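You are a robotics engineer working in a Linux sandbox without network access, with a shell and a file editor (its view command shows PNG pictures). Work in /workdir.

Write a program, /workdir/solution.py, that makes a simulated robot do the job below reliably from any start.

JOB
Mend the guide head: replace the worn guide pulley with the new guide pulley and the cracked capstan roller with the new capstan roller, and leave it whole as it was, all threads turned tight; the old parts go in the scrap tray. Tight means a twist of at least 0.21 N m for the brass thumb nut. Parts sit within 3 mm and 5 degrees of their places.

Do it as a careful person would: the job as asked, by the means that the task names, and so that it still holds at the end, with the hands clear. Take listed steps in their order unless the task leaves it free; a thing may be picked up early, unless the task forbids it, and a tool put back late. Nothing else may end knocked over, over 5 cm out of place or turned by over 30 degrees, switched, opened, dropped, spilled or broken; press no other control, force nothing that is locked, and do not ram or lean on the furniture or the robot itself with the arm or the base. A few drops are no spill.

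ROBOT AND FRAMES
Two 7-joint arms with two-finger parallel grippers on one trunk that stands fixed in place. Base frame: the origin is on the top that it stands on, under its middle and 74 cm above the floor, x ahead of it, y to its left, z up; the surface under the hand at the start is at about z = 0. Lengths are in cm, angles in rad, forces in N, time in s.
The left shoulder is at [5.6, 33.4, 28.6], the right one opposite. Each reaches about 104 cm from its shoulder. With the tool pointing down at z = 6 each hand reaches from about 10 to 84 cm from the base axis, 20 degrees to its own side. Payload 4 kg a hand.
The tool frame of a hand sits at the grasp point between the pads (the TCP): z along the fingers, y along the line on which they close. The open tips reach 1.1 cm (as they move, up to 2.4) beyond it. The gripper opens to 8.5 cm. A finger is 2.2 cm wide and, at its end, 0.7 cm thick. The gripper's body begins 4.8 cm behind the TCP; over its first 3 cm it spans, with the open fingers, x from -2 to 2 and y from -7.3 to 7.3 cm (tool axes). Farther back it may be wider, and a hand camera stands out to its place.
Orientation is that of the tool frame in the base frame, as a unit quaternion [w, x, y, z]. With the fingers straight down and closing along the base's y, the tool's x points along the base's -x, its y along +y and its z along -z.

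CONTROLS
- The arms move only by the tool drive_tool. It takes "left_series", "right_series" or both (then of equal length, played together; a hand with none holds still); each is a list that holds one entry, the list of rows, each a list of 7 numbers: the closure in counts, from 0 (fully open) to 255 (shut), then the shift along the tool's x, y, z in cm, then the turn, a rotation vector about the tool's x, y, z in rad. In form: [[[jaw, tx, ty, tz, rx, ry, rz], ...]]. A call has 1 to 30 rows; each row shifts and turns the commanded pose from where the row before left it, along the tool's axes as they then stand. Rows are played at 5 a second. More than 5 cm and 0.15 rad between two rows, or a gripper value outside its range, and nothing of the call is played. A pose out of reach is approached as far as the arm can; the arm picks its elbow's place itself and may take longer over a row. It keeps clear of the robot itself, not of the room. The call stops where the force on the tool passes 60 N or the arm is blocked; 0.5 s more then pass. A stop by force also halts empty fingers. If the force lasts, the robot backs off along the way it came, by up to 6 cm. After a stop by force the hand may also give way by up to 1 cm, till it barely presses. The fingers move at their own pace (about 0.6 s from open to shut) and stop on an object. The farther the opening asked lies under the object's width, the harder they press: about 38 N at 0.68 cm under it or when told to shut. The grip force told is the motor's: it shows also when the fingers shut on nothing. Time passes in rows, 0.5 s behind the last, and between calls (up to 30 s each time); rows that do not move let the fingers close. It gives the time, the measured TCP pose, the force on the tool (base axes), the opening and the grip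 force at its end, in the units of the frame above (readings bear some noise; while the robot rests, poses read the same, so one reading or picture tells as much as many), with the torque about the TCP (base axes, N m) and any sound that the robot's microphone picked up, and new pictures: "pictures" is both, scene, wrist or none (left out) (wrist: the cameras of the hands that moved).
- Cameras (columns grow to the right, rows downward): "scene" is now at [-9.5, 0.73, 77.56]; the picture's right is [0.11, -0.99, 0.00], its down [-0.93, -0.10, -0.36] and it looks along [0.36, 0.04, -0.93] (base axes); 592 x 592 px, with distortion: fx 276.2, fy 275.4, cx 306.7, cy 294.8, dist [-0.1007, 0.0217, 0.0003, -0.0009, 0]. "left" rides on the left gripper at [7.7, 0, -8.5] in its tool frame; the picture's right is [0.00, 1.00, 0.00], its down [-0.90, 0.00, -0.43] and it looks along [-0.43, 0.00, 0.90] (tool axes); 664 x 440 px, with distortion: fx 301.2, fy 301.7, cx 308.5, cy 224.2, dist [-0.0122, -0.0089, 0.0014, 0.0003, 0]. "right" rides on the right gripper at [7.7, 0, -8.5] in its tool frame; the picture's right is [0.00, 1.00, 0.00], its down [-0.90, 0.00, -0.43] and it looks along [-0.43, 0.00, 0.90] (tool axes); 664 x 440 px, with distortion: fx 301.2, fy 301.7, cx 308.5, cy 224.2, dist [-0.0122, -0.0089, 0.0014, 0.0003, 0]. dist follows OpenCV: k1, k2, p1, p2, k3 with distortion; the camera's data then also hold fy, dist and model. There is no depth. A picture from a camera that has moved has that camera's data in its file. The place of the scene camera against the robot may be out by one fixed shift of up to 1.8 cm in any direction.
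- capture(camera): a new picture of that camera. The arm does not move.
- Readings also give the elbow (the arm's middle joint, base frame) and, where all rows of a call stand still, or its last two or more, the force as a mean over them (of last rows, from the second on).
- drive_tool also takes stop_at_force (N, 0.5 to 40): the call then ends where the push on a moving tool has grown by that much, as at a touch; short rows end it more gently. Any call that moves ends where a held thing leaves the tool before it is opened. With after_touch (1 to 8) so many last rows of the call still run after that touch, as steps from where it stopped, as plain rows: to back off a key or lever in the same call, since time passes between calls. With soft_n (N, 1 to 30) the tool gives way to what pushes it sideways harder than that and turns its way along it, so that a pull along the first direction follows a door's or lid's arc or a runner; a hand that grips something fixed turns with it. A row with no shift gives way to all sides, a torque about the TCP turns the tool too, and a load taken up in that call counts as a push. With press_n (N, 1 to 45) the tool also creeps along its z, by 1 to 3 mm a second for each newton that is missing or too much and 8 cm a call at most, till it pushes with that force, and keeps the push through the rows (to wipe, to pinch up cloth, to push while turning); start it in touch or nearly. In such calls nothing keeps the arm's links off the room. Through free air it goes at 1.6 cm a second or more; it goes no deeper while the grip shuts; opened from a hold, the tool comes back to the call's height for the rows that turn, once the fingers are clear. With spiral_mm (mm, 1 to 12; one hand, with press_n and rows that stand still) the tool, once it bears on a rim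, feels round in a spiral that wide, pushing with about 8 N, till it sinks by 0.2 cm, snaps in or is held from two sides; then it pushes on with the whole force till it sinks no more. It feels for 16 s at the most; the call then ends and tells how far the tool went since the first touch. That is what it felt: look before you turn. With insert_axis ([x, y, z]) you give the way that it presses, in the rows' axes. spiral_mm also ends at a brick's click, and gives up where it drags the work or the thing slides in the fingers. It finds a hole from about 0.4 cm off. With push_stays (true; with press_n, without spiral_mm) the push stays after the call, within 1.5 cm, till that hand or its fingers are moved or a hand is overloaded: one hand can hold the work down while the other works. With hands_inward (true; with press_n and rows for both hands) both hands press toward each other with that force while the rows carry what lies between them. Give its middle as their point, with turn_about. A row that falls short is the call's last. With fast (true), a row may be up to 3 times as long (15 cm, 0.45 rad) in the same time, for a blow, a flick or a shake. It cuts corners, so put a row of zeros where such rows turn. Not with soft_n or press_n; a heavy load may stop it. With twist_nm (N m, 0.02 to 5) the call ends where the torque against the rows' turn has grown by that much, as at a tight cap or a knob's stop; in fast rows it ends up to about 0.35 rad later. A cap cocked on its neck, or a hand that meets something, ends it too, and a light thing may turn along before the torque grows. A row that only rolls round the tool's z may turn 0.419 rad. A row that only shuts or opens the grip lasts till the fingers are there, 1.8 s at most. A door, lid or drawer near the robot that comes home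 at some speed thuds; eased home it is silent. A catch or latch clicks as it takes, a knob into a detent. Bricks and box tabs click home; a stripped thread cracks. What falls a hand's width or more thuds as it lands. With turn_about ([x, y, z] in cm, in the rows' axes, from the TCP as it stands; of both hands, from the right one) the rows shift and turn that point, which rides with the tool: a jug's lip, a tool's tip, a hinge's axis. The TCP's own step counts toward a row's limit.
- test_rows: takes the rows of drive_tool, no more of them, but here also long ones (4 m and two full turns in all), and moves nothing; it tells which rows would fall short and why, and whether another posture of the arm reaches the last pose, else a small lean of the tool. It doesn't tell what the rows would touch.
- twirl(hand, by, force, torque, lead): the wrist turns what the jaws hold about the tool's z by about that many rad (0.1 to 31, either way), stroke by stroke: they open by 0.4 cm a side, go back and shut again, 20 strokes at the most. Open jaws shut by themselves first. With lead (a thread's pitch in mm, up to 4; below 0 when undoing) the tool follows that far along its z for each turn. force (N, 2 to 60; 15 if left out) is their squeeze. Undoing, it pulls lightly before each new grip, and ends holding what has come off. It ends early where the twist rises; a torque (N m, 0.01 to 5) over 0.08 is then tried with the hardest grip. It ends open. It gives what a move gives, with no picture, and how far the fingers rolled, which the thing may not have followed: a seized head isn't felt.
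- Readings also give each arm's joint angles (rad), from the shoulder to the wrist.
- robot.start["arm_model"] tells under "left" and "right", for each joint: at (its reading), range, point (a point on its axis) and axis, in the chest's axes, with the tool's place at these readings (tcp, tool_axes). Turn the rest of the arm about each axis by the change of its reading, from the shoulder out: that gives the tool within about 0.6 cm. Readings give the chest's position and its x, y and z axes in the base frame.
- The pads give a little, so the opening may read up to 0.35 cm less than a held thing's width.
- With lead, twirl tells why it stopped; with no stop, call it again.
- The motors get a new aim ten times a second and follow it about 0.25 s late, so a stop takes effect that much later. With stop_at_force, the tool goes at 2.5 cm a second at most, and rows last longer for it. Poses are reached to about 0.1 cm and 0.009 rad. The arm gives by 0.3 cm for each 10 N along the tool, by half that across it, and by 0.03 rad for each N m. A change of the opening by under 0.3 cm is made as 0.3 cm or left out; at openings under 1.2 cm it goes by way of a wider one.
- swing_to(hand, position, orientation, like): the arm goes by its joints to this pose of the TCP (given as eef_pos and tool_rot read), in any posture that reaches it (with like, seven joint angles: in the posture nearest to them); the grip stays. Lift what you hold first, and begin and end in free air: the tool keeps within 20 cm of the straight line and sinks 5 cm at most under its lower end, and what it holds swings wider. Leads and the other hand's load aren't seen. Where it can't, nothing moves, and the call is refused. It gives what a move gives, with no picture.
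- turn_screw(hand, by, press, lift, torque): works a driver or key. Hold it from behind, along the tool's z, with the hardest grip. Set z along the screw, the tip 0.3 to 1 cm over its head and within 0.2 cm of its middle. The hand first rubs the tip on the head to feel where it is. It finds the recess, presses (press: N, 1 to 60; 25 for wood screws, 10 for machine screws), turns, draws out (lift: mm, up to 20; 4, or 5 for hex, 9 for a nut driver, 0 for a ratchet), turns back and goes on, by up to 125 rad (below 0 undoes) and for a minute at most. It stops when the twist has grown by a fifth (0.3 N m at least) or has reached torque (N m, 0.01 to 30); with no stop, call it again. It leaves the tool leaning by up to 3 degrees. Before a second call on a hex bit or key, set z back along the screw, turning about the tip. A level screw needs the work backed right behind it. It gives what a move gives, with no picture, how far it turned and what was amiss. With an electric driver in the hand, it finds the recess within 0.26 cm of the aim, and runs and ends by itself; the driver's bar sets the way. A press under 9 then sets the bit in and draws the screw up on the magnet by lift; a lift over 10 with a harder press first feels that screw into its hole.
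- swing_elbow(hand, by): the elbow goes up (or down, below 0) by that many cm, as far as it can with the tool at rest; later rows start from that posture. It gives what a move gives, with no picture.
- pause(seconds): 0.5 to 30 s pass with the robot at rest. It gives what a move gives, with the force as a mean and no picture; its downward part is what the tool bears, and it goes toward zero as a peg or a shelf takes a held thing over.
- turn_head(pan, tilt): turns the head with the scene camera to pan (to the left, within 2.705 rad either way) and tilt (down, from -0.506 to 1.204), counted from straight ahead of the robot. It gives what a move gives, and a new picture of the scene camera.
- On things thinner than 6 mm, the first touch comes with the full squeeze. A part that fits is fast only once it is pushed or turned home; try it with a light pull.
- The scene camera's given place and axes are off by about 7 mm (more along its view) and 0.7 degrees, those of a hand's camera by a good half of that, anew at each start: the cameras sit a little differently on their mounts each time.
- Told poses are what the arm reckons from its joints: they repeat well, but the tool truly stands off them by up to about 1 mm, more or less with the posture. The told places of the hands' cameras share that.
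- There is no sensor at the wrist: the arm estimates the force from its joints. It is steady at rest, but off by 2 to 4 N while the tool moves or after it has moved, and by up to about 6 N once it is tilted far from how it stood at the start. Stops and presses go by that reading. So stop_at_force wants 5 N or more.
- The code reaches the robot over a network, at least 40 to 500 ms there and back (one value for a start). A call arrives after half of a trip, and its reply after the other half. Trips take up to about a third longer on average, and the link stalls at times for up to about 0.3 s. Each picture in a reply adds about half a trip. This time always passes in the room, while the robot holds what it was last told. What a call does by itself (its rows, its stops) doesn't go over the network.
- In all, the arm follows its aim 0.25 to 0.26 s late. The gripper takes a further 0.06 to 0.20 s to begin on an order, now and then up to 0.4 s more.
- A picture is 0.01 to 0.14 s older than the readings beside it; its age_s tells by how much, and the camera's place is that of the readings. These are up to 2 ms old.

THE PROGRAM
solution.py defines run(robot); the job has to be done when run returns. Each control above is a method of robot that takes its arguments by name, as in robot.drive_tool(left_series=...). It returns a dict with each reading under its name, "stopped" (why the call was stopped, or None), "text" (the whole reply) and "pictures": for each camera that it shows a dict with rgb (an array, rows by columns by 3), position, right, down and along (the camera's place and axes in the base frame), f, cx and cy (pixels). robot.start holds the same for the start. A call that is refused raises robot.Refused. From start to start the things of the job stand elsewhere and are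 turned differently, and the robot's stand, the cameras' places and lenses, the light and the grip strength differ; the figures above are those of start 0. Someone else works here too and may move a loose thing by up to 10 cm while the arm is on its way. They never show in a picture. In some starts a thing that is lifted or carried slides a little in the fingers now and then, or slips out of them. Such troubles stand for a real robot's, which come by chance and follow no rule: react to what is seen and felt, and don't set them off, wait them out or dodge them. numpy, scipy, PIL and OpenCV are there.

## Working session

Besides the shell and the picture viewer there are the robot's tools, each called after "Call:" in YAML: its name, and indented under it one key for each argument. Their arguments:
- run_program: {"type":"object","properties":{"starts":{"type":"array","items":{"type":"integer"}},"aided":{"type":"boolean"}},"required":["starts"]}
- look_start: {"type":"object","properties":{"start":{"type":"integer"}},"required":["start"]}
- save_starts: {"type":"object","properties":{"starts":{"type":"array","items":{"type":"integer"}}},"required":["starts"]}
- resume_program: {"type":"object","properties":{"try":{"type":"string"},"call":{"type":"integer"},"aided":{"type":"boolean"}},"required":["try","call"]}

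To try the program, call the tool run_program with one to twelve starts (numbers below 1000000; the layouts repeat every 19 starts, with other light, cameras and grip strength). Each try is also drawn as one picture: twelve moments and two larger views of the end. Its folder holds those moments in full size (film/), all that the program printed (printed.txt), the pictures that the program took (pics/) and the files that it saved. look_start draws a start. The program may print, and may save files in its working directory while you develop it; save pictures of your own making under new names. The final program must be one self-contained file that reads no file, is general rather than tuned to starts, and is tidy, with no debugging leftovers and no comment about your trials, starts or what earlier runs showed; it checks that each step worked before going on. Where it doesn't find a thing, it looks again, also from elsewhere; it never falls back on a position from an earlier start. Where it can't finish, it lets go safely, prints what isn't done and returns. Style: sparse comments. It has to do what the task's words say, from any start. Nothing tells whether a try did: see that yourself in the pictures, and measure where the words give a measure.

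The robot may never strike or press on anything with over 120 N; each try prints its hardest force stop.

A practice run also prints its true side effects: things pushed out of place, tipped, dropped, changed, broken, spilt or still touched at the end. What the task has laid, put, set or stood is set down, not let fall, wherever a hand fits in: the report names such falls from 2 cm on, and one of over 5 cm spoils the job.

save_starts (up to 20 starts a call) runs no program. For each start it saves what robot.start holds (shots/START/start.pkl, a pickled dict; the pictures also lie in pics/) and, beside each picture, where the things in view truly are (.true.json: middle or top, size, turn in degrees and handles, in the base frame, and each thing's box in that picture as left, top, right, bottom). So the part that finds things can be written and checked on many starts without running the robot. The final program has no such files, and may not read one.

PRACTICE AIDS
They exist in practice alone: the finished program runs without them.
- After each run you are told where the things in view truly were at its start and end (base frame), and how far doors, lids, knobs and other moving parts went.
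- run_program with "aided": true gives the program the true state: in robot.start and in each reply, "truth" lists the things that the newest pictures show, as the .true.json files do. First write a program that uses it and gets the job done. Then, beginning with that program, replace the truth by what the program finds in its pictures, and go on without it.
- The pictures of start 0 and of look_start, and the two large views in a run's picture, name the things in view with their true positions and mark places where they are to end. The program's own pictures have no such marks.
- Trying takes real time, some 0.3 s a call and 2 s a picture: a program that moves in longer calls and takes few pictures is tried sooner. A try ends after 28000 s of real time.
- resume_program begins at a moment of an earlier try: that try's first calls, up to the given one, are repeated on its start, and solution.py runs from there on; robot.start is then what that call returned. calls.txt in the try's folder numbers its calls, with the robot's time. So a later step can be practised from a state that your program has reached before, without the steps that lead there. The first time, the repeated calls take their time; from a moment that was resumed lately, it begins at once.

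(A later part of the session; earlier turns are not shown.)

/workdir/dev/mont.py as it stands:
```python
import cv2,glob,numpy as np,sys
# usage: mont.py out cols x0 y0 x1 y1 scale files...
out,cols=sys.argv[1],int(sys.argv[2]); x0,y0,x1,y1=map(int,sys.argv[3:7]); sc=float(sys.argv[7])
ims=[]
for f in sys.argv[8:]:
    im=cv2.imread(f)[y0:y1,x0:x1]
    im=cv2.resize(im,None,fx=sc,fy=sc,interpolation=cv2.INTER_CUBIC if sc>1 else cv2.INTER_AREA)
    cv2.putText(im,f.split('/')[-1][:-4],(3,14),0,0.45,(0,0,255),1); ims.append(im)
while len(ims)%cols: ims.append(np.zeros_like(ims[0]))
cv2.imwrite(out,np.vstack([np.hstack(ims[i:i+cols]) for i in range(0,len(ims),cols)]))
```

```bash
cd /workdir; cat dev/job.py
```

```text
from hand import *

ROLLER_SEAT, BAR_SEAT, NUT_SEAT = 1.2, 3.6, 4.6
PIN_TOP, STUD_TOP, THREAD_TOP = 4.3, 5.3, 5.2
PLATE_TOP, TRAY_FLOOR = 0.8, 0.4
LEAD = 0.1 / (2 * np.pi)
STROKE = 265 * DEG
TIGHT = 0.3


class Part:
    """`seat` is its place in the plate's frame, `pos` and `axes` where it lies while it is loose."""

    def __init__(self, name, shape, colour, seat, mounted):
        self.name, self.shape, self.colour, self.mounted = name, shape, colour, mounted
        self.seat = np.array(seat, float)
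        self.pos, self.axes = None, np.eye(3)


def box_gap(points, origin, turn, half, radius):
    """Level distance of points from a rounded box, below zero inside."""
    beyond = np.abs((points[..., :2] - origin[:2]) @ turned(up(turn))[:2, :2]) - half
    return np.linalg.norm(np.maximum(beyond, 0), axis=-1) + np.minimum(beyond.max(-1), 0) - radius


def hand_balls(opening):
    """The gripper as balls in the tool frame: x, y, z, radius."""
    tip, side = tip_reach(opening), opening / 2
    finger = [(0.6, side + 0.4, tip - 0.5, 0.6), (-0.6, side + 0.4, tip - 0.5, 0.6), (0, side + 0.9, tip - 2.5, 1.2),
              (0, side + 1.6, tip - 5, 1.5), (0, side / 2 + 3.4, -6, 2.0)]
    body = [(0, 0, -10, 4.5), (7.7, 0, -9.5, 3.5), (0, 0, -18, 5.0)]
    return np.array([(x, sign * y, z, r) for x, y, z, r in finger for sign in (-1, 1)] + body)


def grasp_point(shape, origin, rot):
    """Where the TCP goes to take a part, with the lowest corner of the fingers just over its foot."""
    fingers = rot[:, 2]
    height = shape.grip * -fingers[2] + 1.1 * np.linalg.norm(fingers[:2])
    return origin + up(shape.height / 2) + fingers * (height - shape.height / 2) / fingers[2]


def tilt_of(axes):
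    return float(np.arccos(min(1.0, abs(axes[2, 2]))))


class Job:
    def __init__(self, robot):
        self.robot = robot
        self.hands = [Hand(robot, 'right'), Hand(robot, 'left')]
        self.hand = self.worker = self.hands[0]
        self.plate = self.tray = self.table = None
        self.scene_fix = np.zeros(6)
        self.clutter = []
        self.nuts = [Part('brass thumb nut', NUT, 'yellow', (end * STUD_PITCH, 0, NUT_SEAT), True) for end in (1, -1)]
        self.bar = Part('bridge bar', BAR, 'blue', (0, 0, BAR_SEAT), True)
        self.worn = Part('worn guide pulley', PULLEY, 'yellow', (PIN_PITCH, 0, ROLLER_SEAT), True)
        self.sound = Part('sound guide pulley', PULLEY, 'white', (-PIN_PITCH, 0, ROLLER_SEAT), True)
        self.cracked = Part('cracked capstan roller', CAPSTAN, 'brown', (0, 0, ROLLER_SEAT), True)
        self.pulley = Part('new guide pulley', PULLEY, 'white', self.worn.seat, False)
        self.capstan = Part('new capstan roller', CAPSTAN, 'orange', self.cracked.seat, False)
        self.parts = [*self.nuts, self.bar, self.worn, self.sound, self.cracked, self.pulley, self.capstan]

    # ---- Where things are

    def seat_of(self, part):
        return placed(self.plate, part.seat)

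    def place_of(self, part):
        return self.seat_of(part) if part.mounted else part.pos

    def loose_parts(self, but=None):
        return [part for part in self.parts
                if part.pos is not None and not part.mounted and part not in (but, self.hand.held)]

    def tray_gap(self, points):
        return box_gap(points, self.tray, self.tray[2], TRAY.half, TRAY.radius)

    def plate_gap(self, points):
        return box_gap(points, self.plate, self.plate[2], (11.8, 4.5), 0)

    def floor_at(self, point):
        return TRAY_FLOOR if self.tray_gap(point) < 0 else PLATE_TOP if self.plate_gap(point) < 0 else 0.0

    def clearance(self, points, radii, but=None):
        """The least gap between sets of balls and all that stands on the table."""
        gaps = [(self.plate_gap(points), PLATE_TOP), (np.abs(self.tray_gap(points)) - 0.2, TRAY.height)]
        gaps += [(np.linalg.norm(points[..., :2] - spot, axis=-1) - 2.6, 2.2) for spot in self.clutter]
        for along, radius, top in ((STUD_PITCH, 0.8, STUD_TOP), (-STUD_PITCH, 0.8, STUD_TOP)):
            gaps.append((box_gap(points, placed(self.plate, (along, 0, 0)), 0, (0, 0), radius), top))
        for part in self.parts:
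            if part is not but and (part.mounted or part in self.loose_parts()):
                origin = self.place_of(part)
                turn = self.plate[2] if part.mounted else heading(part.axes[:, 0])
                gaps.append((box_gap(points, origin, turn, part.shape.half, part.shape.radius),
                             origin[2] + part.shape.height))
        least = np.min([np.where(points[..., 2] > top, np.hypot(np.maximum(gap, 0), points[..., 2] - top), gap)
                        for gap, top in gaps], axis=0)
        corner, cell, free = self.table
        cells = np.clip(np.round((points[..., :2] - corner) / cell).astype(int), 0, len(free) - 1)
        return np.min(np.minimum(least, free[cells[..., 0], cells[..., 1]]) - radii, axis=-1)

    # ---- Looking

    def use(self, hand):
        if hand is not self.hand:
            self.hand.park()
            self.hand = hand
        return hand

    def overview(self, pan=0.0, tilt=1.2):
        return View(self.robot.turn_head(pan=pan, tilt=tilt)['pictures']['scene'], self.scene_fix)

    def look_over(self, point, height=LOOK, wrist=None):
        """A hand camera's picture of a point, from as nearly above it as the arm reaches."""
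        hand = self.hand
        radius = hand.radius(point)
        spot = np.append(hand.shoulder + (point[:2] - hand.shoulder) * np.clip(radius, 26, 66) / radius, height)
        if wrist is None:
            wrist = np.clip(hand.wrist_for(spot, hand.attitude()[0]), -2.2, 2.2) if 22 < radius < 66 else 0.0
        lean = 0.0 if radius < 66 else 20 * DEG * np.sign(np.cos(wrist))
        if not hand.held:
            hand.jaw = 0
        hand.travel(spot, hand.yaw_for(spot, wrist), lean)
        return hand.look()

    def survey(self):
        """Finds the guide head, the tray and the new parts, and calibrates the working hand's camera."""
        for hand in self.hands[::-1]:
            hand.park()
        for pan, tilt in ((0.0, 1.2), (0.5, 1.1), (-0.5, 1.1), (0.0, 0.9)):
            scene = self.overview(pan, tilt)
            image, points = scene.plan((30, 0), 45, NUT_SEAT, 0.25)
            bars = patches(blueness(image) > 0.2, points, (14, 26), (1.3, 4.5))
            for xy, turn in sorted(bars, key=lambda bar: np.linalg.norm(bar[0] - (25, 0)))[:2]:
                if self.confirm_plate(np.append(xy, turn)):
                    self.scene_fix = np.append(scene.told[1].T @ np.append(self.plate[:2] - xy, 0), np.zeros(3))
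                    self.calibrate()
                    return self.map_table(scene.adjust(self.scene_fix))
        raise Trouble('the guide head was not found')

    def confirm_plate(self, guess):
        studs = placed(guess, [nut.seat for nut in self.nuts])
        self.worker = min(self.hands, key=lambda hand: np.sum(np.maximum(np.abs(hand.radius(studs) - 45) - 24, 0)))
        hand = self.use(self.worker)
        if abs(hand.wrist_for(guess, guess[2])) > np.pi / 2:
            guess[2] += np.pi
        for wrist in (hand.wrist_for(guess, guess[2]), 0.0, 2.0):
            self.plate = seek_plate(self.look_over(guess, 22, wrist), guess, 6)
            if self.plate is not None:
                return True
        hand.park()
        return False

    def end_view(self, end):
        """The two screws of one end of the plate, seen with the hand as it is turned for its work there."""
        self.hand.travel(placed(self.plate, (end * SCREWS[-1, 0] + 2.0, 0, CARRY)), self.plate[2])
        view = self.hand.look()
        return view, find_screws(view, self.plate, 1.2)

    def calibrate(self):
        hand, sightings, views = self.worker, [], []
        sweep = -np.sign(hand.wrist_for(self.plate, self.plate[2]))
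        for wrist, height in ((-2.2, 14), (-2.2, 22), (0.0, 21), (1.1, 16), (2.2, 22)):
            views.append(self.look_over(self.plate, height, sweep * wrist))
            sightings += find_screws(views[-1], self.plate, 1.5)
        for end in (1, -1):
            view, screws = self.end_view(end)
            views.append(view)
            sightings += screws
        if len(sightings) < 12:
            raise Trouble('too few of the plate\'s screws were seen')
        self.plate, hand.fix, miss = fit_plate(sightings, self.plate, hand.fix, calibrate=True)
        if miss > 0.7:
            raise Trouble('the hand camera could not be calibrated')
        flanks = np.array([(x, y, 2.2) for x in (-0.6, 0, 0.6) for y in (-1.9, 1.9)])
        warmer = 0.0
        for view in views:
            ends = [placed(self.plate, part.seat + flanks) for part in (self.worn, self.sound)]
            if view.adjust(hand.fix).sees(np.vstack(ends)).all():
                warmer += np.median(warmth(view.colours(ends[0]))) - np.median(warmth(view.colours(ends[1])))
        if warmer < 0:
            self.worn.seat, self.sound.seat = self.sound.seat, self.worn.seat
        self.pulley.seat = self.worn.seat

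    def map_table(self, scene):
        """Places the tray and the new parts, and keeps all else that isn't bare table as fixed obstacles."""
        self.tray = self.seek_tray(scene, self.plate, 45)
        for offset in ((0, 22), (0, -22), (-15, 0), (12, 0)):
            if self.tray is None:
                self.tray = self.seek_tray(self.look_over(self.plate[:2] + offset, 28), self.plate, 40)
        if self.tray is None:
            raise Trouble('the scrap tray was not found')
        cell = 0.5
        image, points = scene.plan(self.plate, 55, 0, cell)
        for part in (self.pulley, self.capstan):
            part.pos = next(iter(self.hints(scene, part)), None)
        foot, middle, top = (points + (scene.eye - points) * height / scene.eye[2] for height in (0, 3, 6))
        known = (self.plate_gap(top) < 0) | (self.plate_gap(foot) < 2.5)
        for level in (foot, middle):
            known |= self.tray_gap(level) < 2.5
            for part in self.loose_parts():
                known |= box_gap(level, part.pos, 0, (0, 0), part.shape.radius) < 2.5
        free = bare_table(image, np.linalg.norm(points[..., :2] - self.plate[:2], axis=-1) < 25, known)
        blocked = ndimage.binary_opening(~free, np.ones((3, 3)))
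        self.table = points[0, 0, :2], cell, ndimage.distance_transform_edt(~blocked) * cell

    def seek_tray(self, view, centre, reach):
        image, points = view.plan(centre, reach, 2.5, 0.25)
        found = patches(redness(image) > 0.45, points, (13, 22), (9, 17))
        if not found:
            return None
        xy, turn = min(found, key=lambda patch: np.linalg.norm(patch[0] - centre[:2]))
        origin, axes, _ = fit_outline(view, np.append(xy, 0), turned(up(turn)), TRAY, (1, 1, 0, 0, 0, 0.1))
        return np.append(origin[:2], heading(axes[:, 0]))

    def hints(self, scene, part):
        """Where the head camera shows something like a part, likeliest first."""
        shape = part.shape
        if shape is BAR:
            return [origin for origin, _, _ in sight(scene, BAR, self.plate, 35, 0)]
        image, points = scene.plan(self.plate, 48, shape.height, 0.3)
        lit = np.maximum(grey(image), 0.85)
        tone = np.minimum(lit, 1.2) - warmth(image) if part.colour == 'white' else np.minimum(brassiness(image), 0.4)
        radii, levels = ((1.4, 2.6), (1, 0)) if shape is NUT else ((1.1, shape.radius, shape.radius + 1.3), (None, 1, 0))
        found = []
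        for point, score in peaks(scene, likeness(tone, radii, levels, 0.3), points, 0.45, 60):
            colour = colour_name(scene.colours(point + ring(0.5 if shape is NUT else 1.7, 0)[0]))
            around = np.log(scene.colours(point + ring(shape.radius + 2.0, 0)[0]) + 0.05)
            on_table = np.mean((np.ptp(around, axis=1) < 0.1) & (grey(around) < 0.17))
            if colour == part.colour and not self.belongs_to_other(point, part, 2.5):
                found.append((score + on_table - 0.004 * np.linalg.norm(point[:2] - self.plate[:2]), point))
        return [np.append(point[:2], 0) for _, point in sorted(found, key=lambda entry: -entry[0])[:4]]

    def belongs_to_other(self, point, part, within=1.5):
        others = [other for other in self.parts if other is not part and other.shape is not BAR
                  and other.colour == part.colour and (other.mounted or other in self.loose_parts())]
        return any(np.linalg.norm(self.place_of(other)[:2] - point[:2]) < within for other in others)

    def spot(self, view, part, centre, reach):
        """Looks for a loose part near a point, and notes its pose if it is there."""
        shape, found = part.shape, []
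        for origin, axes, colour in sight(view, shape, centre, reach, self.floor_at(centre)):
            expected = part.pos is not None and np.linalg.norm(origin[:2] - part.pos[:2]) < 1.0
            if not (colour == part.colour or expected) or self.belongs_to_other(origin, part):
                continue
            floor = self.floor_at(origin)
            origin += (view.eye - origin - up(shape.height)) * (floor - origin[2]) / (view.eye - origin - up(shape.height))[2]
            if axes[:, 0] @ part.axes[:, 0] < 0:
                axes = axes * [-1, -1, 1]
            origin, axes, agreement = fit_outline(view, origin, axes, shape, (0.6, 0.6, 0, 0, 0, 0.05 * (shape is BAR)))
            if agreement > 0.5:
                found.append((agreement - 0.02 * np.linalg.norm(origin[:2] - centre[:2]), origin, axes))
        if found:
            _, part.pos, part.axes = max(found, key=lambda entry: entry[0])
        return bool(found)

    def find(self, part):
        """Looks where a loose part was last seen, then where the head camera suggests, then all over."""
        def places():
            if part.pos is not None:
                yield part.pos, LOOK, None
                yield part.pos, 26, -1.5 * np.sign(self.hand.wrist)
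            self.hand.park()
            for point in self.hints(self.overview(), part):
                yield point, LOOK, None
            for x, y in ((-12, 0), (-12, 20), (5, 20), (5, 0), (5, -22), (-12, -22)):
                yield self.plate[:2] + (x, y), 28, None

        for point, height, wrist in places():
            if self.spot(self.look_over(point, height, wrist), part, point, 14):
                return
        raise Trouble('it was not found')

    def measure_plate(self, part):
        """Takes the plate's pose anew from the screws nearest to a part's seat."""
        ends = (1, -1) if abs(part.seat[0]) < 1 else (np.sign(part.seat[0]),)
        for height in (22, 26, None):
            seen = [self.end_view(end)[1] for end in ends]
            if min(map(len, seen)) >= 2:
                pose, _, miss = fit_plate(sum(seen, []), self.plate, self.hand.fix)
                if miss < 1.0:
                    self.plate = pose
                    return
            if height:
                pose = seek_plate(self.look_over(self.plate, height), self.plate, 12)
< truncated lines 286-417 >
...) & (spots[:, 0] > 9)
                      & np.all([hand.radius(spots) > 20 for hand in self.hands], axis=0)]
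        body = [(x, 0, shape.grip - 0.5, shape.radius) for x in np.linspace(-1, 1, 9) * shape.half[0]]
        balls = np.vstack([hand_balls(shape.width + 2), body])
        lean = self.hand.attitude()[1] if self.hand.held else 0.0
        for turn in range(-90, 91, 30):
            yaw = self.plate[2] + turn * DEG
            rot = tool_axes(yaw, lean)
            points = spots + up(shape.grip)
            room = self.clearance(points[:, None] + balls[:, :3] @ rot.T, balls[:, 3], but=part)
            cost = 0.04 * np.linalg.norm(spots[:, :2] - near[:2], axis=1) + 0.01 * abs(turn) \
                + 2 * np.maximum(1.5 - room, 0) + 0.4 * np.maximum(4 - room, 0)
            cost += 10 * (np.abs(self.hand.radius(points - 31 * rot[:, 2]) - 46) > 20)
            cost += [10 * (abs(self.hand.wrist_for(spot, yaw)) > 2.2) for spot in spots]
            best.append((cost.min(), spots[np.argmin(cost)], yaw))
        return min(best, key=lambda entry: entry[0])[1:]

    def clear_spot(self, part):
        """The best place for a part that a look from above shows to be empty still."""
        for _ in range(4):
            spot, yaw = self.best_spot(part, self.place_of(part))
            image, points = self.look_over(spot, LOOK + 2, self.hand.wrist_for(spot, yaw)).plan(spot, 14, 0, 0.4)
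            inside = box_gap(points, spot, yaw, part.shape.half, part.shape.radius) < 1.0
            taken = inside & ~bare_table(image, inside)
            if taken.sum() < 12:
                break
            self.clutter.append(points[taken].mean(0)[:2])
        return spot, yaw

    def set_down(self, spot, yaw):
        """Lowers the held part till it rests at a spot, lets go, and looks that it lies there."""
        hand, part = self.hand, self.hand.held
        lean = hand.attitude()[1]
        rot = tool_axes(yaw, lean)
        hand.travel(np.append((spot - rot @ hand.hold[0])[:2], CARRY), yaw, lean)
        self.inspect()
        offset, axes = hand.hold
        slant = np.abs((rot @ axes)[2])
        hang = part.shape.half[0] * slant[0] + part.shape.radius * np.hypot(*slant[:2])
        tips = tip_reach(part.shape.width) * np.cos(lean) + 1.1 * abs(np.sin(lean))
        rest = spot - rot @ offset + up(hang)
        rest[2] = max(rest[2], spot[2] + tips)
        hand.trim()
        if hand.feel(rest + up(1.0), 0.5, 8) and hand.feel(rest + up(1.0), 0.2) and hand.pos[2] > rest[2] + 1.2:
            self.clutter.append(spot[:2])
            raise Trouble('something lies where it was to go')
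        hand.feel(rest - up(0.2))
        self.release()
        part.pos[2] = spot[2]
        hand.jaw = 0
        hand.rise(CARRY + (6 if part is self.bar else 1))
        if not self.spot(hand.look(), part, part.pos, 3):
            self.find(part)

    def regrip(self, part):
        self.set_down(*self.best_spot(part, self.hand.pos))
        self.pick_up(part)

    def take(self, part, lean=0.0):
        if self.hand.held is part:
            return
        if not part.mounted:
            self.pick_up(part)
        elif part.shape is NUT:
            self.unscrew(part)
        else:
            self.lift_off(part, lean)

    def sits_well(self):
        hand = self.hand
        if hand is not self.worker or not self.inspect():
            return False
        shape, (offset, axes) = hand.held.shape, hand.hold
        slack, slant = (0.3, 4 * DEG) if shape is NUT else (1.0, 6 * DEG)
        return abs(offset[0]) < slack and abs(offset[2] - shape.grip) < 0.6 and tilt_of(axes) < slant

    def bring_to_seat(self, part):
        """Ends with a part held squarely in the working hand, over a plate that was just measured."""
        self.take(part)
        for _ in range(4):
            if self.hand is self.worker and abs(self.hand.attitude()[1]) < 8 * DEG:
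                self.measure_plate(part)
                if self.sits_well():
                    return
            self.regrip(part)
        raise Trouble('it does not sit squarely in the fingers')

    def hover(self, part, height, yaw):
        """Brings the held part's foot, level, to just over a height on its seat's axis. Gives the TCP's
        height over the foot."""
        hand = self.hand
        offset, axes = hand.hold
        rot = tool_axes(yaw)
        if part.shape is not NUT:
            rot = turned(np.cross(rot @ axes[:, 2], up(1))) @ rot
        if part.shape is BAR:
            rot = turned(up(wrap(2 * (self.plate[2] - heading(rot @ axes[:, 0]))) / 2)) @ rot
        point = np.append(self.seat_of(part)[:2], height) - rot @ offset
        hand.travel(point + up(2.0), yaw)
        for above in (1.3, 0.8, 0.4):
            hand.shift(point + up(above), rot)
        return point[2] - height

    # ---- The thumb nuts

    def rewind(self, point, yaw_sign):
        """Opens the jaws round a nut and rolls the wrist back for the next stroke."""
        hand = self.hand
        hand.held = None
        hand.jaw = jaw_for(NUT.width + 1.1)
        back = hand.sense * (-yaw_sign * hand.sense * STROKE / 2 - hand.wrist)
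        if hand.drive(hand.still() + hand.roll(back)):
            raise Trouble('the wrist was stopped')
        hand.trim(0.7)
        hand.follow(hand.line(point, tool_axes(hand.attitude()[0])))

    def is_caught(self):
        """A light pull on the held nut: tells whether the thread holds it."""
        hand = self.hand
        hand.drive(hand.still(3))
        start, before = hand.aim.copy(), hand.force[2]
        caught = hand.feel(start + up(0.6), 0.1)
        hand.drive(hand.still(3))
        self.log('pull', caught, hand.force[2] - before, hand.pos[2] - start[2])
        caught = caught or hand.force[2] - before < -5
        if caught:
            hand.follow(hand.line(np.append(hand.aim[:2], start[2])))
        return caught

    def unscrew(self, nut):
        hand = self.use(self.worker)
        hand.jaw = jaw_for(NUT.width + 1.8)
        self.measure_plate(nut)
        seat = self.seat_of(nut)
        self.descend_to(seat + up(NUT.grip), hand.yaw_for(seat, -hand.sense * STROKE / 2), 0.0, 2.3)
        turned_by = 0.0
        for _ in range(14):
            hand.jaw = SHUT
            if hand.drive(hand.still() + hand.roll(STROKE, STROKE * LEAD)) or abs(hand.width - NUT.width) > 0.3:
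                raise Trouble('the fingers lost the nut')
            turned_by += STROKE
            self.log('undo', turned_by / 2 / np.pi, hand.pos - seat, hand.width, hand.force, hand.wrist)
            if turned_by * LEAD > THREAD_TOP - NUT_SEAT + 0.04:
                hand.held, hand.hold = nut, (up(NUT.grip), hand.rot.T)
                nut.mounted = False
                if not self.is_caught():
                    return hand.rise()
                nut.mounted = True
            self.rewind(seat + up(NUT.grip + min(turned_by * LEAD, THREAD_TOP - NUT_SEAT)), 1)
        raise Trouble('it does not come off its stud')

    def start_thread(self, nut):
        """Sets the nut on its stud and turns it till the thread holds it."""
        self.bring_to_seat(nut)
        hand, seat = self.hand, self.seat_of(nut)
        height = self.hover(nut, STUD_TOP, hand.yaw_for(seat, hand.sense * STROKE / 2))
        touched = hand.feel(np.append(hand.aim[:2], THREAD_TOP + height - 0.5), 0.12)
        self.log('touch', touched, hand.pos[2] - height, hand.pos + hand.rot @ hand.hold[0] - seat)
        hand.drive(hand.roll(-STROKE, 0, hand.pos + hand.rot @ hand.hold[0]), press_n=5)
        self.log('first', hand.pos[2] - height, hand.reply['stopped'])
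        if not self.is_caught():
            raise Trouble('the thread did not catch')
        hand.held, nut.mounted = None, True

    def tighten(self, nut):
        hand, seat = self.hand, self.seat_of(nut)
        turned_by, snug = STROKE, 0
        for _ in range(18):
            foot = max(THREAD_TOP - turned_by * LEAD, NUT_SEAT)
            self.rewind(np.append(seat[:2], foot + NUT.grip), -1)
            hand.drive(hand.still(3))
            start, slack = hand.wrist, hand.moment[2]
            hand.jaw = SHUT
            if snug:
                hand.drive(hand.still() + hand.roll(-35 * DEG, per_row=0.1) + hand.still(5))
                twist = hand.moment[2] - slack
                self.log('snug', twist, hand.moment, hand.width, hand.reply['text'][-100:])
                snug = snug + 1 if twist > 0.2 else 0
                if snug > 2:
                    hand.set_jaws(jaw_for(NUT.width + 1.4))
                    return hand.rise()
            else:
                sink = min(STROKE * LEAD, foot - NUT_SEAT)
                stopped = hand.drive(hand.still() + hand.roll(-STROKE, -sink), twist_nm=TIGHT)
                snug = int(bool(stopped) or turned_by * LEAD > THREAD_TOP - NUT_SEAT + 0.03)
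            turned_by += abs(hand.wrist - start)
            self.log('turn', turned_by / 2 / np.pi, hand.pos - seat, hand.width, hand.force, hand.moment[2] - slack, hand.reply['stopped'])
            if abs(hand.width - NUT.width) > 0.3:
                raise Trouble('the fingers lost the nut')
        raise Trouble('it does not come tight')

    # ---- The steps of the job

    def set_aside(self, part):
        spot = self.best_spot(part, self.hand.pos) if self.hand.held else self.clear_spot(part)
        self.take(part)
        self.set_down(*spot)

    def plan_scrap(self, part):
        """A free place in the tray, with the yaw and the least lean that reach it."""
        hand = self.hand
        spots = placed(self.tray, [(x, y, TRAY_FLOOR) for x in (-2.7, 2.7) for y in (-2.2, 2.2)])
        others = [other.pos for other in self.loose_parts(but=part) if self.tray_gap(other.pos) < 0]
        spot = max(spots, key=lambda spot: min((np.linalg.norm(spot - pos) for pos in others), default=-hand.radius(spot)))
        yaw = min((self.tray[2] + turn for turn in (-np.pi / 2, np.pi / 2)), key=lambda yaw: abs(hand.wrist_for(spot, yaw)))
        for lean in np.array([0, 12, -12, 22, -22, 30, -30]) * DEG:
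            rot = tool_axes(yaw, lean)
            point = grasp_point(part.shape, spot, rot)
            if 26 < hand.radius(point - 31 * rot[:, 2]) < 69 and hand.reaches(hand.route(point, yaw, lean)):
                return spot, yaw, lean
        raise Trouble('the tray is out of reach')

    def locate_tray(self):
        for height in (LOOK + 2, 28):
            pose = self.seek_tray(self.look_over(self.tray, height), self.tray, 24)
            if pose is not None:
                self.tray = pose
                return
        raise Trouble('the scrap tray was not found')

    def scrap(self, part):
        if not self.hand.held:
            self.use(self.worker)
            self.locate_tray()
        self.take(part, self.plan_scrap(part)[2])
        spot, yaw, lean = self.plan_scrap(part)
        self.hand.travel(np.append(spot[:2], CARRY), yaw, lean)
        self.set_down(spot, yaw)
        if self.tray_gap(part.pos) > -part.shape.radius + 0.3:
            raise Trouble('it does not lie in the tray')

    def mount(self, part):
        """Slides a roller onto its pin, or the bar onto the studs."""
        self.bring_to_seat(part)
        hand, seat = self.hand, self.seat_of(part)
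        mouth = STUD_TOP if part is self.bar else PIN_TOP
        height = self.hover(part, mouth, self.plate[2])
        self.log('hover', hand.pos + hand.rot @ hand.hold[0] - seat)

        def push(force):
            hand.feel(np.append(hand.aim[:2], seat[2] + height - 0.3), force=force)
            self.log('push', hand.pos[2] - height - seat[2], hand.force, hand.reply['stopped'])
            return hand.pos[2] - height - seat[2]

        left = push(6)
        if left > mouth - seat[2] - 0.4 and part is not self.bar:
            hand.drive(hand.still(3), press_n=8, spiral_mm=4)
            left = hand.pos[2] - height - seat[2]
        if 0.25 < left < mouth - seat[2] - 0.4:
            push(12)
        self.inspect()
        offset, axes = hand.hold
        self.log('seated', hand.pos + hand.rot @ offset - seat, tilt_of(hand.rot @ axes) / DEG)
        if (hand.pos + hand.rot @ offset)[2] > seat[2] + 0.35 or tilt_of(hand.rot @ axes) > (2 if part is self.bar else 5) * DEG:
            raise Trouble('it did not go home')
        self.release()
        part.mounted = self.check_seated(part)
        if not part.mounted:
            raise Trouble('it is not seen on its seat')

    def screw_on(self, nut):
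        if not nut.mounted:
            self.start_thread(nut)
        self.tighten(nut)
        if not self.check_seated(nut):
            raise Trouble('it is not seen on its seat')

    def recover(self):
        """Brings the hand up, with its part if it still has it."""
        hand, part = self.hand, self.hand.held
        if part and hand.width < part.shape.width - 0.9:
            part.pos, hand.held = np.append(hand.pos[:2], 0), None
        if not hand.held:
            hand.set_jaws(min(hand.jaw, jaw_for(hand.width + 1.2)))
        hand.rise()

    def persist(self, step, *parts, tries=6):
        for attempt in range(tries):
            try:
                if attempt:
                    self.recover()
                return step(*parts)
            except (Trouble, self.robot.Refused) as trouble:
                print(f'{step.__name__} {" ".join(part.name for part in parts)}: {trouble}')
        raise Trouble('it kept going wrong')

    def log(self, *what):
        pass

    def steps(self):
        return [('find the guide head, the tray and the new parts', self.survey),
                *[('take off a thumb nut', self.set_aside, nut) for nut in self.nuts],
                ('take off the bridge bar', self.set_aside, self.bar),
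                ('scrap the worn guide pulley', self.scrap, self.worn),
                ('scrap the cracked capstan roller', self.scrap, self.cracked),
                ('fit the new capstan roller', self.mount, self.capstan),
                ('fit the new guide pulley', self.mount, self.pulley),
                ('refit the bridge bar', self.mount, self.bar),
                *[('screw a thumb nut tight', self.screw_on, nut) for nut in self.nuts]]

    def withdraw(self):
        self.recover()
        if self.hand.held:
            self.set_down(*self.best_spot(self.hand.held, self.hand.pos))
        self.hand.park()

    def run(self):
        todo = self.steps()
        try:
            while todo:
                self.log('STEP', todo[0][0])
                self.persist(*todo[0][1:])
                todo.pop(0)
        except Trouble:
            print('Not done: ' + '; '.join(step[0] for step in todo))
        try:
            self.persist(self.withdraw, tries=3)
        except Trouble:
            print('The hand could not be withdrawn.')
        if not todo:
            print('The guide head is mended.')


def run(robot):
    Job(robot).run()
```

```bash
cd /workdir; sed -n 283,420p dev/job.py
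```

```text
                    return
            if height:
                pose = seek_plate(self.look_over(self.plate, height), self.plate, 12)
                self.plate = self.plate if pose is None else pose
        raise Trouble('the plate could not be measured')

    def inspect(self):
        """Measures how the held part sits in the fingers."""
        hand = self.hand
        view, shape = hand.look(), hand.held.shape
        offset, axes = hand.hold
        spread = (0.4, 0.06, 0.25, 0.02, 0.1, 0.02 * (shape is BAR))
        best = None
        for slide in ((0, 0, 0), (0.5, 0, 0), (-0.5, 0, 0), (0, 0, 0.6), (1, 0, 0), (-1, 0, 0), (0, 0, 1.2)):
            fit = fit_outline(view, hand.pos + hand.rot @ (offset + slide), hand.rot @ axes, shape, spread, hand.rot)
            if best is None or fit[2] > best[2] + 0.03:
                best = fit
            if best[2] > 0.85:
                break
        if best[2] > 0.5:
            hand.hold = hand.rot.T @ (best[0] - hand.pos), hand.rot.T @ best[1]
        return best[2] > 0.5

    def check_seated(self, part):
        hand, seat = self.hand, self.seat_of(part)
        hand.jaw = 0
        hand.travel(np.append(seat[:2], CARRY + 2), hand.attitude()[0])
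        origin, _, agreement = fit_outline(hand.look(), seat, turned(up(self.plate[2])), part.shape,
                                           (0.3, 0.3, 0, 0, 0, 0.02 * (part.shape is BAR)))
        return agreement > 0.35 and np.linalg.norm(origin - seat) < 0.3

    # ---- Taking and setting down

    def grip(self, part, origin, axes):
        hand = self.hand
        hand.set_jaws(SHUT)
        if abs(hand.width - part.shape.width) > 0.3:
            raise Trouble('the fingers did not close on it')
        offset = hand.rot.T @ (origin - hand.pos) * [1, 0, 1]
        hand.held, hand.hold = part, (offset, hand.rot.T @ axes)

    def release(self):
        hand, part = self.hand, self.hand.held
        offset, axes = hand.hold
        part.pos = hand.pos + hand.rot @ offset
        part.axes = turned(up(heading(hand.rot @ axes[:, 0])))
        hand.held = None
        hand.set_jaws(jaw_for(part.shape.width + 1.2))
        hand.rise()

    def choose_grip(self, part):
        """The hand, yaw and lean that reach a loose part with the most room round the fingers."""
        shape, options = part.shape, []
        balls = hand_balls(shape.width + 2)
        first = heading(part.axes[:, 0]) if shape is BAR else self.plate[2]
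        for hand, lean, turn in itertools.product(self.hands, (0, -15, 15, -30, 30, -40, 40),
                                                  (0, 180) if shape is BAR else range(-180, 180, 15)):
            yaw = first + turn * DEG
            rot = tool_axes(yaw, lean * DEG)
            point = grasp_point(shape, part.pos, rot)
            if 24.3 < hand.radius(point - 31 * rot[:, 2]) < 70 and abs(hand.wrist_for(point, yaw)) < 2.5:
                room = self.clearance(point + balls[:, :3] @ rot.T, balls[:, 3], but=part)
                cost = 0.04 * abs(lean) + 0.002 * abs(turn) + 2.5 * (hand is not self.worker) \
                    + 2 * max(1.0 - room, 0) + 0.2 * max(2.5 - room, 0)
                options.append((cost, hand, yaw, lean * DEG))
        for hand in dict.fromkeys(option[1] for option in sorted(options, key=lambda option: option[0])):
            self.use(hand)
            for _, _, yaw, lean in sorted((o for o in options if o[1] is hand), key=lambda option: option[0])[:12]:
                rot = tool_axes(yaw, lean)
                point = grasp_point(shape, part.pos, rot)
                route = hand.route(point - 7 * rot[:, 2], yaw, lean)
                if hand.reaches(route + hand.line(point, start=route[-1])):
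                    return hand, yaw - first, lean
        raise Trouble('no hand reaches it')

    def pick_up(self, part):
        shape = part.shape
        self.find(part)
        hand, turn, lean = self.choose_grip(part)
        hand.jaw = jaw_for(shape.width + 2)

        def grasp():
            yaw = turn + (heading(part.axes[:, 0]) if shape is BAR else self.plate[2])
            return grasp_point(shape, part.pos, tool_axes(yaw, lean)), tool_axes(yaw, lean), yaw

        def look_again(allowed):
            before = part.pos
            if not self.spot(hand.look(), part, before, 3) or np.linalg.norm(part.pos - before) > allowed:
                raise Trouble('it has been moved')

        point, rot, yaw = grasp()
        hand.travel(point - 7 * rot[:, 2], yaw, lean)
        look_again(1.5)
        point, rot, yaw = grasp()
        hand.shift(point - (shape.height + 0.8) * rot[:, 2], rot)
        look_again(0.5)
        point, rot, yaw = grasp()
        hand.trim()
        if hand.feel(point, 0.4, 8):
            raise Trouble('the fingers met something on the way down')
        look_again(0.4)
        self.grip(part, part.pos, part.axes)
        hand.rise()

    def lift_off(self, part, lean=0.0):
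        """Takes a roller or the bar off the guide head."""
        hand = self.use(self.worker)
        hand.jaw = jaw_for(part.shape.width + 1.8)
        self.measure_plate(part)
        seat, rot = self.seat_of(part), tool_axes(self.plate[2], lean)
        self.descend_to(grasp_point(part.shape, seat, rot), self.plate[2], lean, part.shape.height + 0.8)
        self.grip(part, seat, turned(up(self.plate[2])))
        top = hand.aim + up((STUD_TOP if part is self.bar else PIN_TOP) - seat[2] + 0.4)
        part.mounted = False
        if hand.feel(top, 0.4, 10) and hand.feel(top, 0.3, 12):
            hand.feel(np.append(hand.aim[:2], grasp_point(part.shape, seat, rot)[2]))
            self.release()
            part.mounted = True
            raise Trouble('it does not come off')
        hand.rise()

    def descend_to(self, point, yaw, lean, clear):
        hand = self.hand
        hand.travel(point + up(clear + 0.8), yaw, lean)
        hand.shift(point + up(clear), tool_axes(yaw, lean))
        hand.trim()
        if hand.feel(point, 0.4, 8) and hand.feel(point, 0.3, 8):
            raise Trouble('the fingers met something on the way down')

    def best_spot(self, part, near):
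        """A free place on the table for a part, and the hand's yaw there."""
        shape, best = part.shape, []
        steps = np.arange(-33, 33.1, 1.5)
        spots = np.stack(np.broadcast_arrays(self.plate[0] + steps[:, None], self.plate[1] + steps, 0.0), -1).reshape(-1, 3)
        spots = spots[(np.abs(self.worker.radius(spots) - 47) < 17) & (self.tray_gap(spots) > 0) & (spots[:, 0] > 9)
                      & np.all([hand.radius(spots) > 20 for hand in self.hands], axis=0)]
        body = [(x, 0, shape.grip - 0.5, shape.radius) for x in np.linspace(-1, 1, 9) * shape.half[0]]
        balls = np.vstack([hand_balls(shape.width + 2), body])
```

```bash
cd /workdir; cat dev/debug.py dev/build.py dev/data.py; cat runs/017_start23/log.txt | cut -c1-200 | head -70; ls runs/017_start23 runs/017_start23/pics | head -100
```

```text
# ---- development hooks
import pickle as _pk, traceback as _tb, time as _time
np.set_printoptions(precision=2, suppress=True, linewidth=220)
_F = open('log.txt', 'w'); _REC = []
_TRUE = {'new guide pulley': 'guide pulley', 'sound guide pulley': 'guide pulley', 'new capstan roller': 'capstan roller'}
def _w(*a):
    _F.write(' '.join(f'{x:.2f}' if isinstance(x, (float, np.floating)) else str(x) for x in a) + '\n'); _F.flush()
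class _Robot:
    def __init__(s, r): s.r = r; s.start = r.start; s.Refused = r.Refused; s.n = 0; s.t = 0; s.truth = r.start.get('truth') or []
    def __getattr__(s, name):
        def call(**kw):
            s.n += 1
            out = getattr(s.r, name)(**kw)
            s.t = out.get('t', s.t); s.truth = out.get('truth') or s.truth
            extra = [l for l in out['text'].split('\n') if l and not l.startswith(('t:', 'left', 'right', 'chest', 'head'))]
            if name == 'drive_tool' and extra and not (('stop_at_force' in kw or 'twist_nm' in kw) and len(extra) == 1 and 'touch' in extra[0]): _w('   #', s.n, s.t, ' | '.join(extra)[:260])
            return out
        return call
class _Job(Job):
    def log(s, *a): _w(f'[{s.robot.n} {s.robot.t:.0f}s]', *a)
    def true(s, part, near):
        c = [t for t in s.robot.truth if t['name'] == _TRUE.get(part.name, part.name) and 'centre' in t]
        if not c: return ''
        t = min(c, key=lambda t: np.linalg.norm(np.array(t['centre']) - near - up(part.shape.height / 2)))
        return f"err {near + up(part.shape.height / 2) - t['centre']} tilt {t['tilt']}"
    def rec(s, what, part, **kw):
        h = s.hand
        _REC.append(dict(what=what, name=part and part.name, n=s.robot.n, side=h.side, pos=h.pos, rot=h.rot, fix=h.fix, width=h.width, hold=h.hold, plate=s.plate, tray=s.tray, truth=s.robot.truth, **kw))
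        _pk.dump(_REC, open('rec.pkl', 'wb'))
    def spot(s, view, part, centre, reach):
        ok = Job.spot(s, view, part, centre, reach)
        s.log('spot', part.name, ok, 'from z', s.hand.pos[2], *([part.pos, 'q', _Q[-1], s.true(part, part.pos)] if ok else [centre])); s.rec('spot', part, centre=centre, reach=reach, ok=ok, found=part.pos, axes=part.axes); return ok
    def inspect(s):
        before = s.hand.hold; ok = Job.inspect(s); h = s.hand; o, a = h.hold
        s.log('inspect', ok, o, 'tilt', a[:2, 2] / DEG, 'q', _Q[-1], 'w', h.width, s.true(h.held, h.pos + h.rot @ o)); s.rec('inspect', h.held, before=before); return ok
    def measure_plate(s, part):
        b = s.plate.copy(); Job.measure_plate(s, part); s.log('plate', s.plate[:2], s.plate[2] / DEG, 'seat moved', (s.seat_of(part) - placed(b, part.seat))[:2])
    def survey(s):
        Job.survey(s); s.log('survey', s.plate, s.tray, s.worker.fix[:3], s.worker.fix[3:] / DEG, 'worn', s.seat_of(s.worn), s.pulley.pos, s.capstan.pos); _pk.dump(s.table, open('table.pkl', 'wb'))
    def choose_grip(s, part):
        r = Job.choose_grip(s, part); s.log('grip', r[0].side, r[1] / DEG, r[2] / DEG); return r
    def set_down(s, spot, yaw):
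        s.log('set_down', spot, yaw / DEG, 'lean', s.hand.attitude()[1] / DEG, s.clutter); Job.set_down(s, spot, yaw)
    def check_seated(s, part):
        ok = Job.check_seated(s, part); s.log('check', part.name, ok, 'q', _Q[-1], s.true(part, s.seat_of(part))); s.rec('check', part); return ok
    def recover(s):
        s.log('RECOVER', _tb.format_exc(limit=0).strip() if False else _LAST[-1:]); Job.recover(s)
_Q = [0]; _LAST = []
_fit = fit_outline
def fit_outline(*a, **k):
    r = _fit(*a, **k); _Q.append(r[2]); return r
_print = print
def print(*a): _LAST.append(' '.join(map(str, a))); _w('PRINT', *a); _print(*a)
def run(robot):
    _Job(_Robot(robot)).run()
import re,sys
names=['motion','vision','hand','job']
body=[]
for n in names:
    lines=[l for l in open(f'/workdir/dev/{n}.py').read().split('\n') if not re.match(r'(import|from) ',l)]
    body.append('\n'.join(lines).strip())
head='''import itertools
from collections import namedtuple

import cv2
import numpy as np
from scipy import ndimage
from scipy.optimize import least_squares
from scipy.spatial.transform import Rotation as Rot

'''
text=head+'\n\n\n'.join(body)+'\n'
if 'debug' in sys.argv: text+='\n\n'+open('/workdir/dev/debug.py').read()
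for extra in sys.argv[1:]:
    if extra.endswith('.py'): text+='\n\n'+open(extra).read()
open('/workdir/solution.py','w').write(text)
compile(text,'solution.py','exec')
import sys; sys.path.insert(0,'/workdir/dev')
import pickle,glob,json,cv2,numpy as np
np.set_printoptions(precision=3, suppress=True, linewidth=200)
def load(path):
    d=json.load(open(path[:-4]+'.json')); d['rgb']=cv2.imread(path)[:,:,::-1].copy(); return d
def run15(s):
    d=f'/workdir/runs/015_start{s}'
    log=pickle.load(open(d+'/log.pkl','rb'))
    files=sorted(f for f in glob.glob(d+'/pics/*.png') if '/000_' not in f)
    return [(e,f) for e,f in zip(log,files)]
S15=[20,23,25,28,33,37,32,26]
def thing(T,name): return [t for t in T if t['name']==name and 'centre' in t]
def overlay(v,o,A,outline,tone,half=45,scale=4,centre=None,reach=3):
    import vision
    local,across,edges,strong=vision.trace_edges(v,o,A,outline,tone,reach)
    px=v.project(o+local@A.T); c=np.round(px.mean(0) if centre is None else centre).astype(int)
    M=np.array([[scale,0,-(c[0]-half)*scale],[0,scale,-(c[1]-half)*scale]],float)
    im=cv2.warpAffine(np.clip(v.rgb*170,0,255).astype(np.uint8),M,(2*half*scale,2*half*scale),flags=cv2.INTER_CUBIC)[:,:,::-1].copy()
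    for p,e,s in zip(px,edges,strong):
        cv2.circle(im,tuple(np.round(M@[*p,1]).astype(int)),1,(0,255,0),-1)
        if s: cv2.circle(im,tuple(np.round(M@[*e,1]).astype(int)),1,(255,0,255),-1)
    return im
def sheet(T,cols,path='/tmp/m.png'):
    T=list(T)
    while len(T)%cols: T.append(np.zeros_like(T[0]))
    cv2.imwrite(path,np.vstack([np.hstack(T[i:i+cols]) for i in range(0,len(T),cols)]))
[0 0s] STEP find the guide head, the tray and the new parts
[19 47s] survey [25.46 14.91  4.71] [25.42 39.1  -3.14] [0.36 0.12 0.59] [0.11 0.43 0.02] worn [25.45  9.11  1.2 ] [12.98  6.04  0.  ] [26.96 -3.32  0.  ]
[19 47s] STEP take off a thumb nut
[23 54s] plate [25.48 14.91] 269.96 seat moved [ 0.03 -0.01]
[27 69s] undo 0.74 [-0.07 -0.01  2.69] 2.73 [1.7 1.5 0.4] 1.45
[30 81s] undo 1.47 [ 0.01 -0.03  2.79] 2.67 [-1.1 -1.6 -3. ] 2.30
[33 92s] undo 2.21 [ 0.06 -0.07  2.89] 2.73 [-2.5 -1.2 -1.9] 2.27
[36 103s] undo 2.94 [ 0.01 -0.07  2.94] 2.75 [-2.5  1.9 -0.6] 2.31
[39 114s] undo 3.68 [ 0.09 -0.09  3.01] 2.75 [-2.5 -2.2  1.1] 2.27
[42 124s] undo 4.42 [ 0.12 -0.03  3.03] 2.73 [ 0.7 -4.1  0.8] 2.33
[45 136s] undo 5.15 [ 0.05 -0.05  3.11] 2.67 [ 3.2 -0.2 -2. ] 2.31
[48 148s] undo 5.89 [ 0.11 -0.13  3.22] 2.67 [-1.1 -6.2 -0.5] 2.39
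[51 159s] undo 6.62 [ 0.03 -0.01  3.3 ] 2.67 [ 1.3  2.7 -0.8] 2.24
[54 164s] pull False -1.30 0.60
[55 166s] set_down [37.46 -0.09  0.  ] 269.95 lean 0.00 []
   # 56 170.20 stopped in row 20 (right hand): the held thing left the tool; the commanded pose is now the measured one
PRINT set_aside brass thumb nut: it slipped out of the fingers
[56 170s] RECOVER ['set_aside brass thumb nut: it slipped out of the fingers']
[61 176s] spot brass thumb nut False from z 19.95 [36.37  0.4   0.  ]
[63 182s] spot brass thumb nut False from z 25.94 [36.37  0.4   0.  ]
[67 195s] spot brass thumb nut False from z 20.10 [ 43.55 -21.67   0.  ]
[69 201s] spot brass thumb nut False from z 20.17 [71.76 13.91  0.  ]
[71 204s] spot brass thumb nut False from z 20.05 [54.61  4.94  0.  ]
[73 208s] spot brass thumb nut False from z 20.04 [58.82 36.8   0.  ]
[75 212s] spot brass thumb nut False from z 27.89 [13.48 14.91]
PRINT set_aside brass thumb nut: the arm fell short
[76 214s] RECOVER ['set_aside brass thumb nut: the arm fell short']
[81 220s] spot brass thumb nut False from z 19.98 [36.37  0.4   0.  ]
[83 226s] spot brass thumb nut False from z 25.98 [36.37  0.4   0.  ]
[87 240s] spot brass thumb nut False from z 19.99 [ 43.55 -21.68   0.  ]
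[89 246s] spot brass thumb nut False from z 20.02 [71.73 13.88  0.  ]
[91 249s] spot brass thumb nut False from z 20.03 [54.6   4.94  0.  ]
[93 252s] spot brass thumb nut False from z 20.05 [58.82 36.79  0.  ]
[95 256s] spot brass thumb nut False from z 27.93 [13.48 14.91]
PRINT set_aside brass thumb nut: the arm fell short
[96 259s] RECOVER ['set_aside brass thumb nut: the arm fell short']
[101 265s] spot brass thumb nut False from z 19.97 [36.37  0.4   0.  ]
[103 271s] spot brass thumb nut False from z 26.08 [36.37  0.4   0.  ]
[107 284s] spot brass thumb nut False from z 19.89 [ 43.55 -21.68   0.  ]
[109 290s] spot brass thumb nut False from z 20.08 [71.81 13.94  0.  ]
[111 293s] spot brass thumb nut False from z 20.12 [54.72  4.95  0.  ]
[113 296s] spot brass thumb nut False from z 20.00 [58.86 36.81  0.  ]
[115 300s] spot brass thumb nut False from z 27.92 [13.48 14.91]
PRINT set_aside brass thumb nut: the arm fell short
[116 303s] RECOVER ['set_aside brass thumb nut: the arm fell short']
[121 310s] spot brass thumb nut False from z 19.94 [36.37  0.4   0.  ]
[123 315s] spot brass thumb nut False from z 26.01 [36.37  0.4   0.  ]
[127 328s] spot brass thumb nut False from z 19.99 [ 43.55 -21.68   0.  ]
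[129 334s] spot brass thumb nut False from z 20.05 [71.84 13.93  0.  ]
[131 336s] spot brass thumb nut False from z 20.01 [54.73  4.95  0.  ]
[133 340s] spot brass thumb nut False from z 20.03 [58.86 36.81  0.  ]
[135 344s] spot brass thumb nut False from z 27.88 [13.48 14.91]
PRINT set_aside brass thumb nut: the arm fell short
[136 346s] RECOVER ['set_aside brass thumb nut: the arm fell short']
[141 353s] spot brass thumb nut False from z 20.02 [36.37  0.4   0.  ]
[143 359s] spot brass thumb nut False from z 26.07 [36.37  0.4   0.  ]
[147 372s] spot brass thumb nut False from z 19.95 [ 43.55 -21.68   0.  ]
[149 377s] spot brass thumb nut False from z 20.11 [71.84 13.93  0.  ]
[151 380s] spot brass thumb nut False from z 20.04 [54.74  4.97  0.  ]
[153 382s] spot brass thumb nut False from z 20.08 [58.87 36.8   0.  ]
[155 387s] spot brass thumb nut False from z 28.03 [13.48 14.91]
PRINT set_aside brass thumb nut: the arm fell short
PRINT Not done: take off a thumb nut; take off a thumb nut; take off the bridge bar; scrap the worn guide pulley; scrap the cracked capstan roller; fit the new capstan roller; fit the new guide pulley
[156 389s] RECOVER ['Not done: take off a thumb nut; take off a thumb nut; take off the bridge bar; scrap the worn guide pulley; scrap the cracked capstan roller; fit the new capstan roller; fit the n
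PRINT withdraw : row 20 steps farther than a row can; nothing moved
[158 390s] RECOVER ['withdraw : row 20 steps farther than a row can; nothing moved']
[159 392s] RECOVER ['withdraw : row 20 steps farther than a row can; nothing moved']
PRINT withdraw : row 20 steps farther than a row can; nothing moved
[161 393s] RECOVER ['withdraw : row 20 steps farther than a row can; nothing moved']
[162 394s] RECOVER ['withdraw : row 20 steps farther than a row can; nothing moved']
runs/017_start23:
calls.txt
film
film.png
log.txt
pics
printed.txt
rec.pkl
solution.py
table.pkl

runs/017_start23/pics:
000_left.json
000_left.png
000_right.json
000_right.png
000_scene.json
000_scene.png
004_scene.json
004_scene.png
007_right.json
007_right.png
010_right.json
010_right.png
012_right.json
012_right.png
015_right.json
015_right.png
017_right.json
017_right.png
020_right.json
020_right.png
023_right.json
023_right.png
025_right.json
025_right.png
028_right.json
028_right.png
030_right.json
030_right.png
080_right.json
080_right.png
082_right.json
082_right.png
085_right.json
085_right.png
087_scene.json
087_scene.png
089_right.json
089_right.png
092_right.json
092_right.png
094_right.json
094_right.png
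096_right.json
096_right.png
098_right.json
098_right.png
103_right.json
103_right.png
105_right.json
105_right.png
108_right.json
108_right.png
110_scene.json
110_scene.png
112_right.json
112_right.png
114_right.json
114_right.png
117_right.json
117_right.png
119_right.json
119_right.png
121_right.json
121_right.png
126_right.json
126_right.png
128_right.json
128_right.png
130_right.json
130_right.png
133_scene.json
133_scene.png
135_right.json
135_right.png
137_right.json
137_right.png
139_right.json
139_right.png
142_right.json
142_right.png
144_right.json
144_right.png
148_right.json
148_right.png
150_right.json
150_right.png
153_right.json
153_right.png
```

```bash
cd /workdir; sed -n 50,62p runs/017_start23/calls.txt | cut -c1-400; cat runs/017_start23/printed.txt | head -30 | cut -c1-300; sed -n 224,232p runs/017_start20/calls.txt | cut -c1-400; ls runs/017_start23/film; nproc; free -g
```

```text
50 154.3 s drive_tool
51 159.1 s drive_tool
52 160.6 s drive_tool
53 162.7 s drive_tool
54 164.2 s drive_tool
55 165.5 s drive_tool
56 170.2 s drive_tool
57 171.6 s drive_tool
58 174.0 s drive_tool
59 174.3 s capture
60 175.8 s drive_tool
61 176.2 s capture
62 181.6 s drive_tool
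set_aside brass thumb nut: it slipped out of the fingers
set_aside brass thumb nut: the arm fell short
set_aside brass thumb nut: the arm fell short
set_aside brass thumb nut: the arm fell short
set_aside brass thumb nut: the arm fell short
set_aside brass thumb nut: the arm fell short
Not done: take off a thumb nut; take off a thumb nut; take off the bridge bar; scrap the worn guide pulley; scrap the cracked capstan roller; fit the new capstan roller; fit the new guide pulley; refit the bridge bar; screw a thumb nut tight; screw a thumb nut tight
withdraw : row 20 steps farther than a row can; nothing moved
withdraw : row 20 steps farther than a row can; nothing moved
withdraw : row 20 steps farther than a row can; nothing moved
The hand could not be withdrawn.
224 443.2 s drive_tool
225 443.3 s capture
226 445.0 s drive_tool
227 446.5 s drive_tool
228 447.7 s drive_tool
229 449.9 s drive_tool
230 450.0 s capture
231 453.5 s drive_tool
232 453.6 s capture
00_0s.png
01_22s.png
02_44s.png
03_76s.png
04_98s.png
05_124s.png
06_170s.png
07_201s.png
08_249s.png
09_296s.png
10_340s.png
11_396s.png
2
               total        used        free      shared  buff/cache   available
Mem:               3           0           3           0           0           3
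Swap:              0           0           0
```

```bash
cd /workdir; python3 dev/mont.py /tmp/m.png 2 0 0 664 440 1.2 runs/017_start23/pics/089_right.png runs/017_start23/pics/087_scene.png $(ls runs/017_start20/pics/*_right.png | tail -12 | head -2); ls runs/017_start20/pics/*.png | tail -24
```

```text
runs/017_start20/pics/243_right.png
runs/017_start20/pics/250_right.png
runs/017_start20/pics/254_right.png
runs/017_start20/pics/256_right.png
runs/017_start20/pics/259_right.png
runs/017_start20/pics/261_right.png
runs/017_start20/pics/263_right.png
runs/017_start20/pics/269_right.png
runs/017_start20/pics/271_right.png
runs/017_start20/pics/273_scene.png
runs/017_start20/pics/275_right.png
runs/017_start20/pics/277_right.png
runs/017_start20/pics/279_right.png
runs/017_start20/pics/283_right.png
runs/017_start20/pics/285_right.png
runs/017_start20/pics/288_scene.png
runs/017_start20/pics/290_right.png
runs/017_start20/pics/292_right.png
runs/017_start20/pics/296_right.png
runs/017_start20/pics/298_right.png
runs/017_start20/pics/300_scene.png
runs/017_start20/pics/302_right.png
runs/017_start20/pics/304_right.png
runs/017_start20/pics/306_right.pngTraceback (most recent call last):
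  File "/workdir/dev/mont.py", line 10, in <module>
    cv2.imwrite(out,np.vstack([np.hstack(ims[i:i+cols]) for i in range(0,len(ims),cols)]))
                    ~~~~~~~~~^^^^^^^^^^^^^^^^^^^^^^^^^^^^^^^^^^^^^^^^^^^^^^^^^^^^^^^^^^^^
    return _nx.concatenate(arrs, 0, dtype=dtype, casting=casting)
           ~~~~~~~~~~~~~~~^^^^^^^^^^^^^^^^^^^^^^^^^^^^^^^^^^^^^^^
ValueError: all the input array dimensions except for the concatenation axis must match exactly, but along dimension 1, the array at index 0 has size 1507 and the array at index 1 has size 1594
```

```bash
cd /workdir; python3 dev/mont.py /tmp/m.png 2 0 0 664 440 1.2 runs/017_start23/pics/089_right.png runs/017_start23/pics/082_right.png runs/017_start20/pics/269_right.png runs/017_start20/pics/275_right.png
```

```text
(no output)
```

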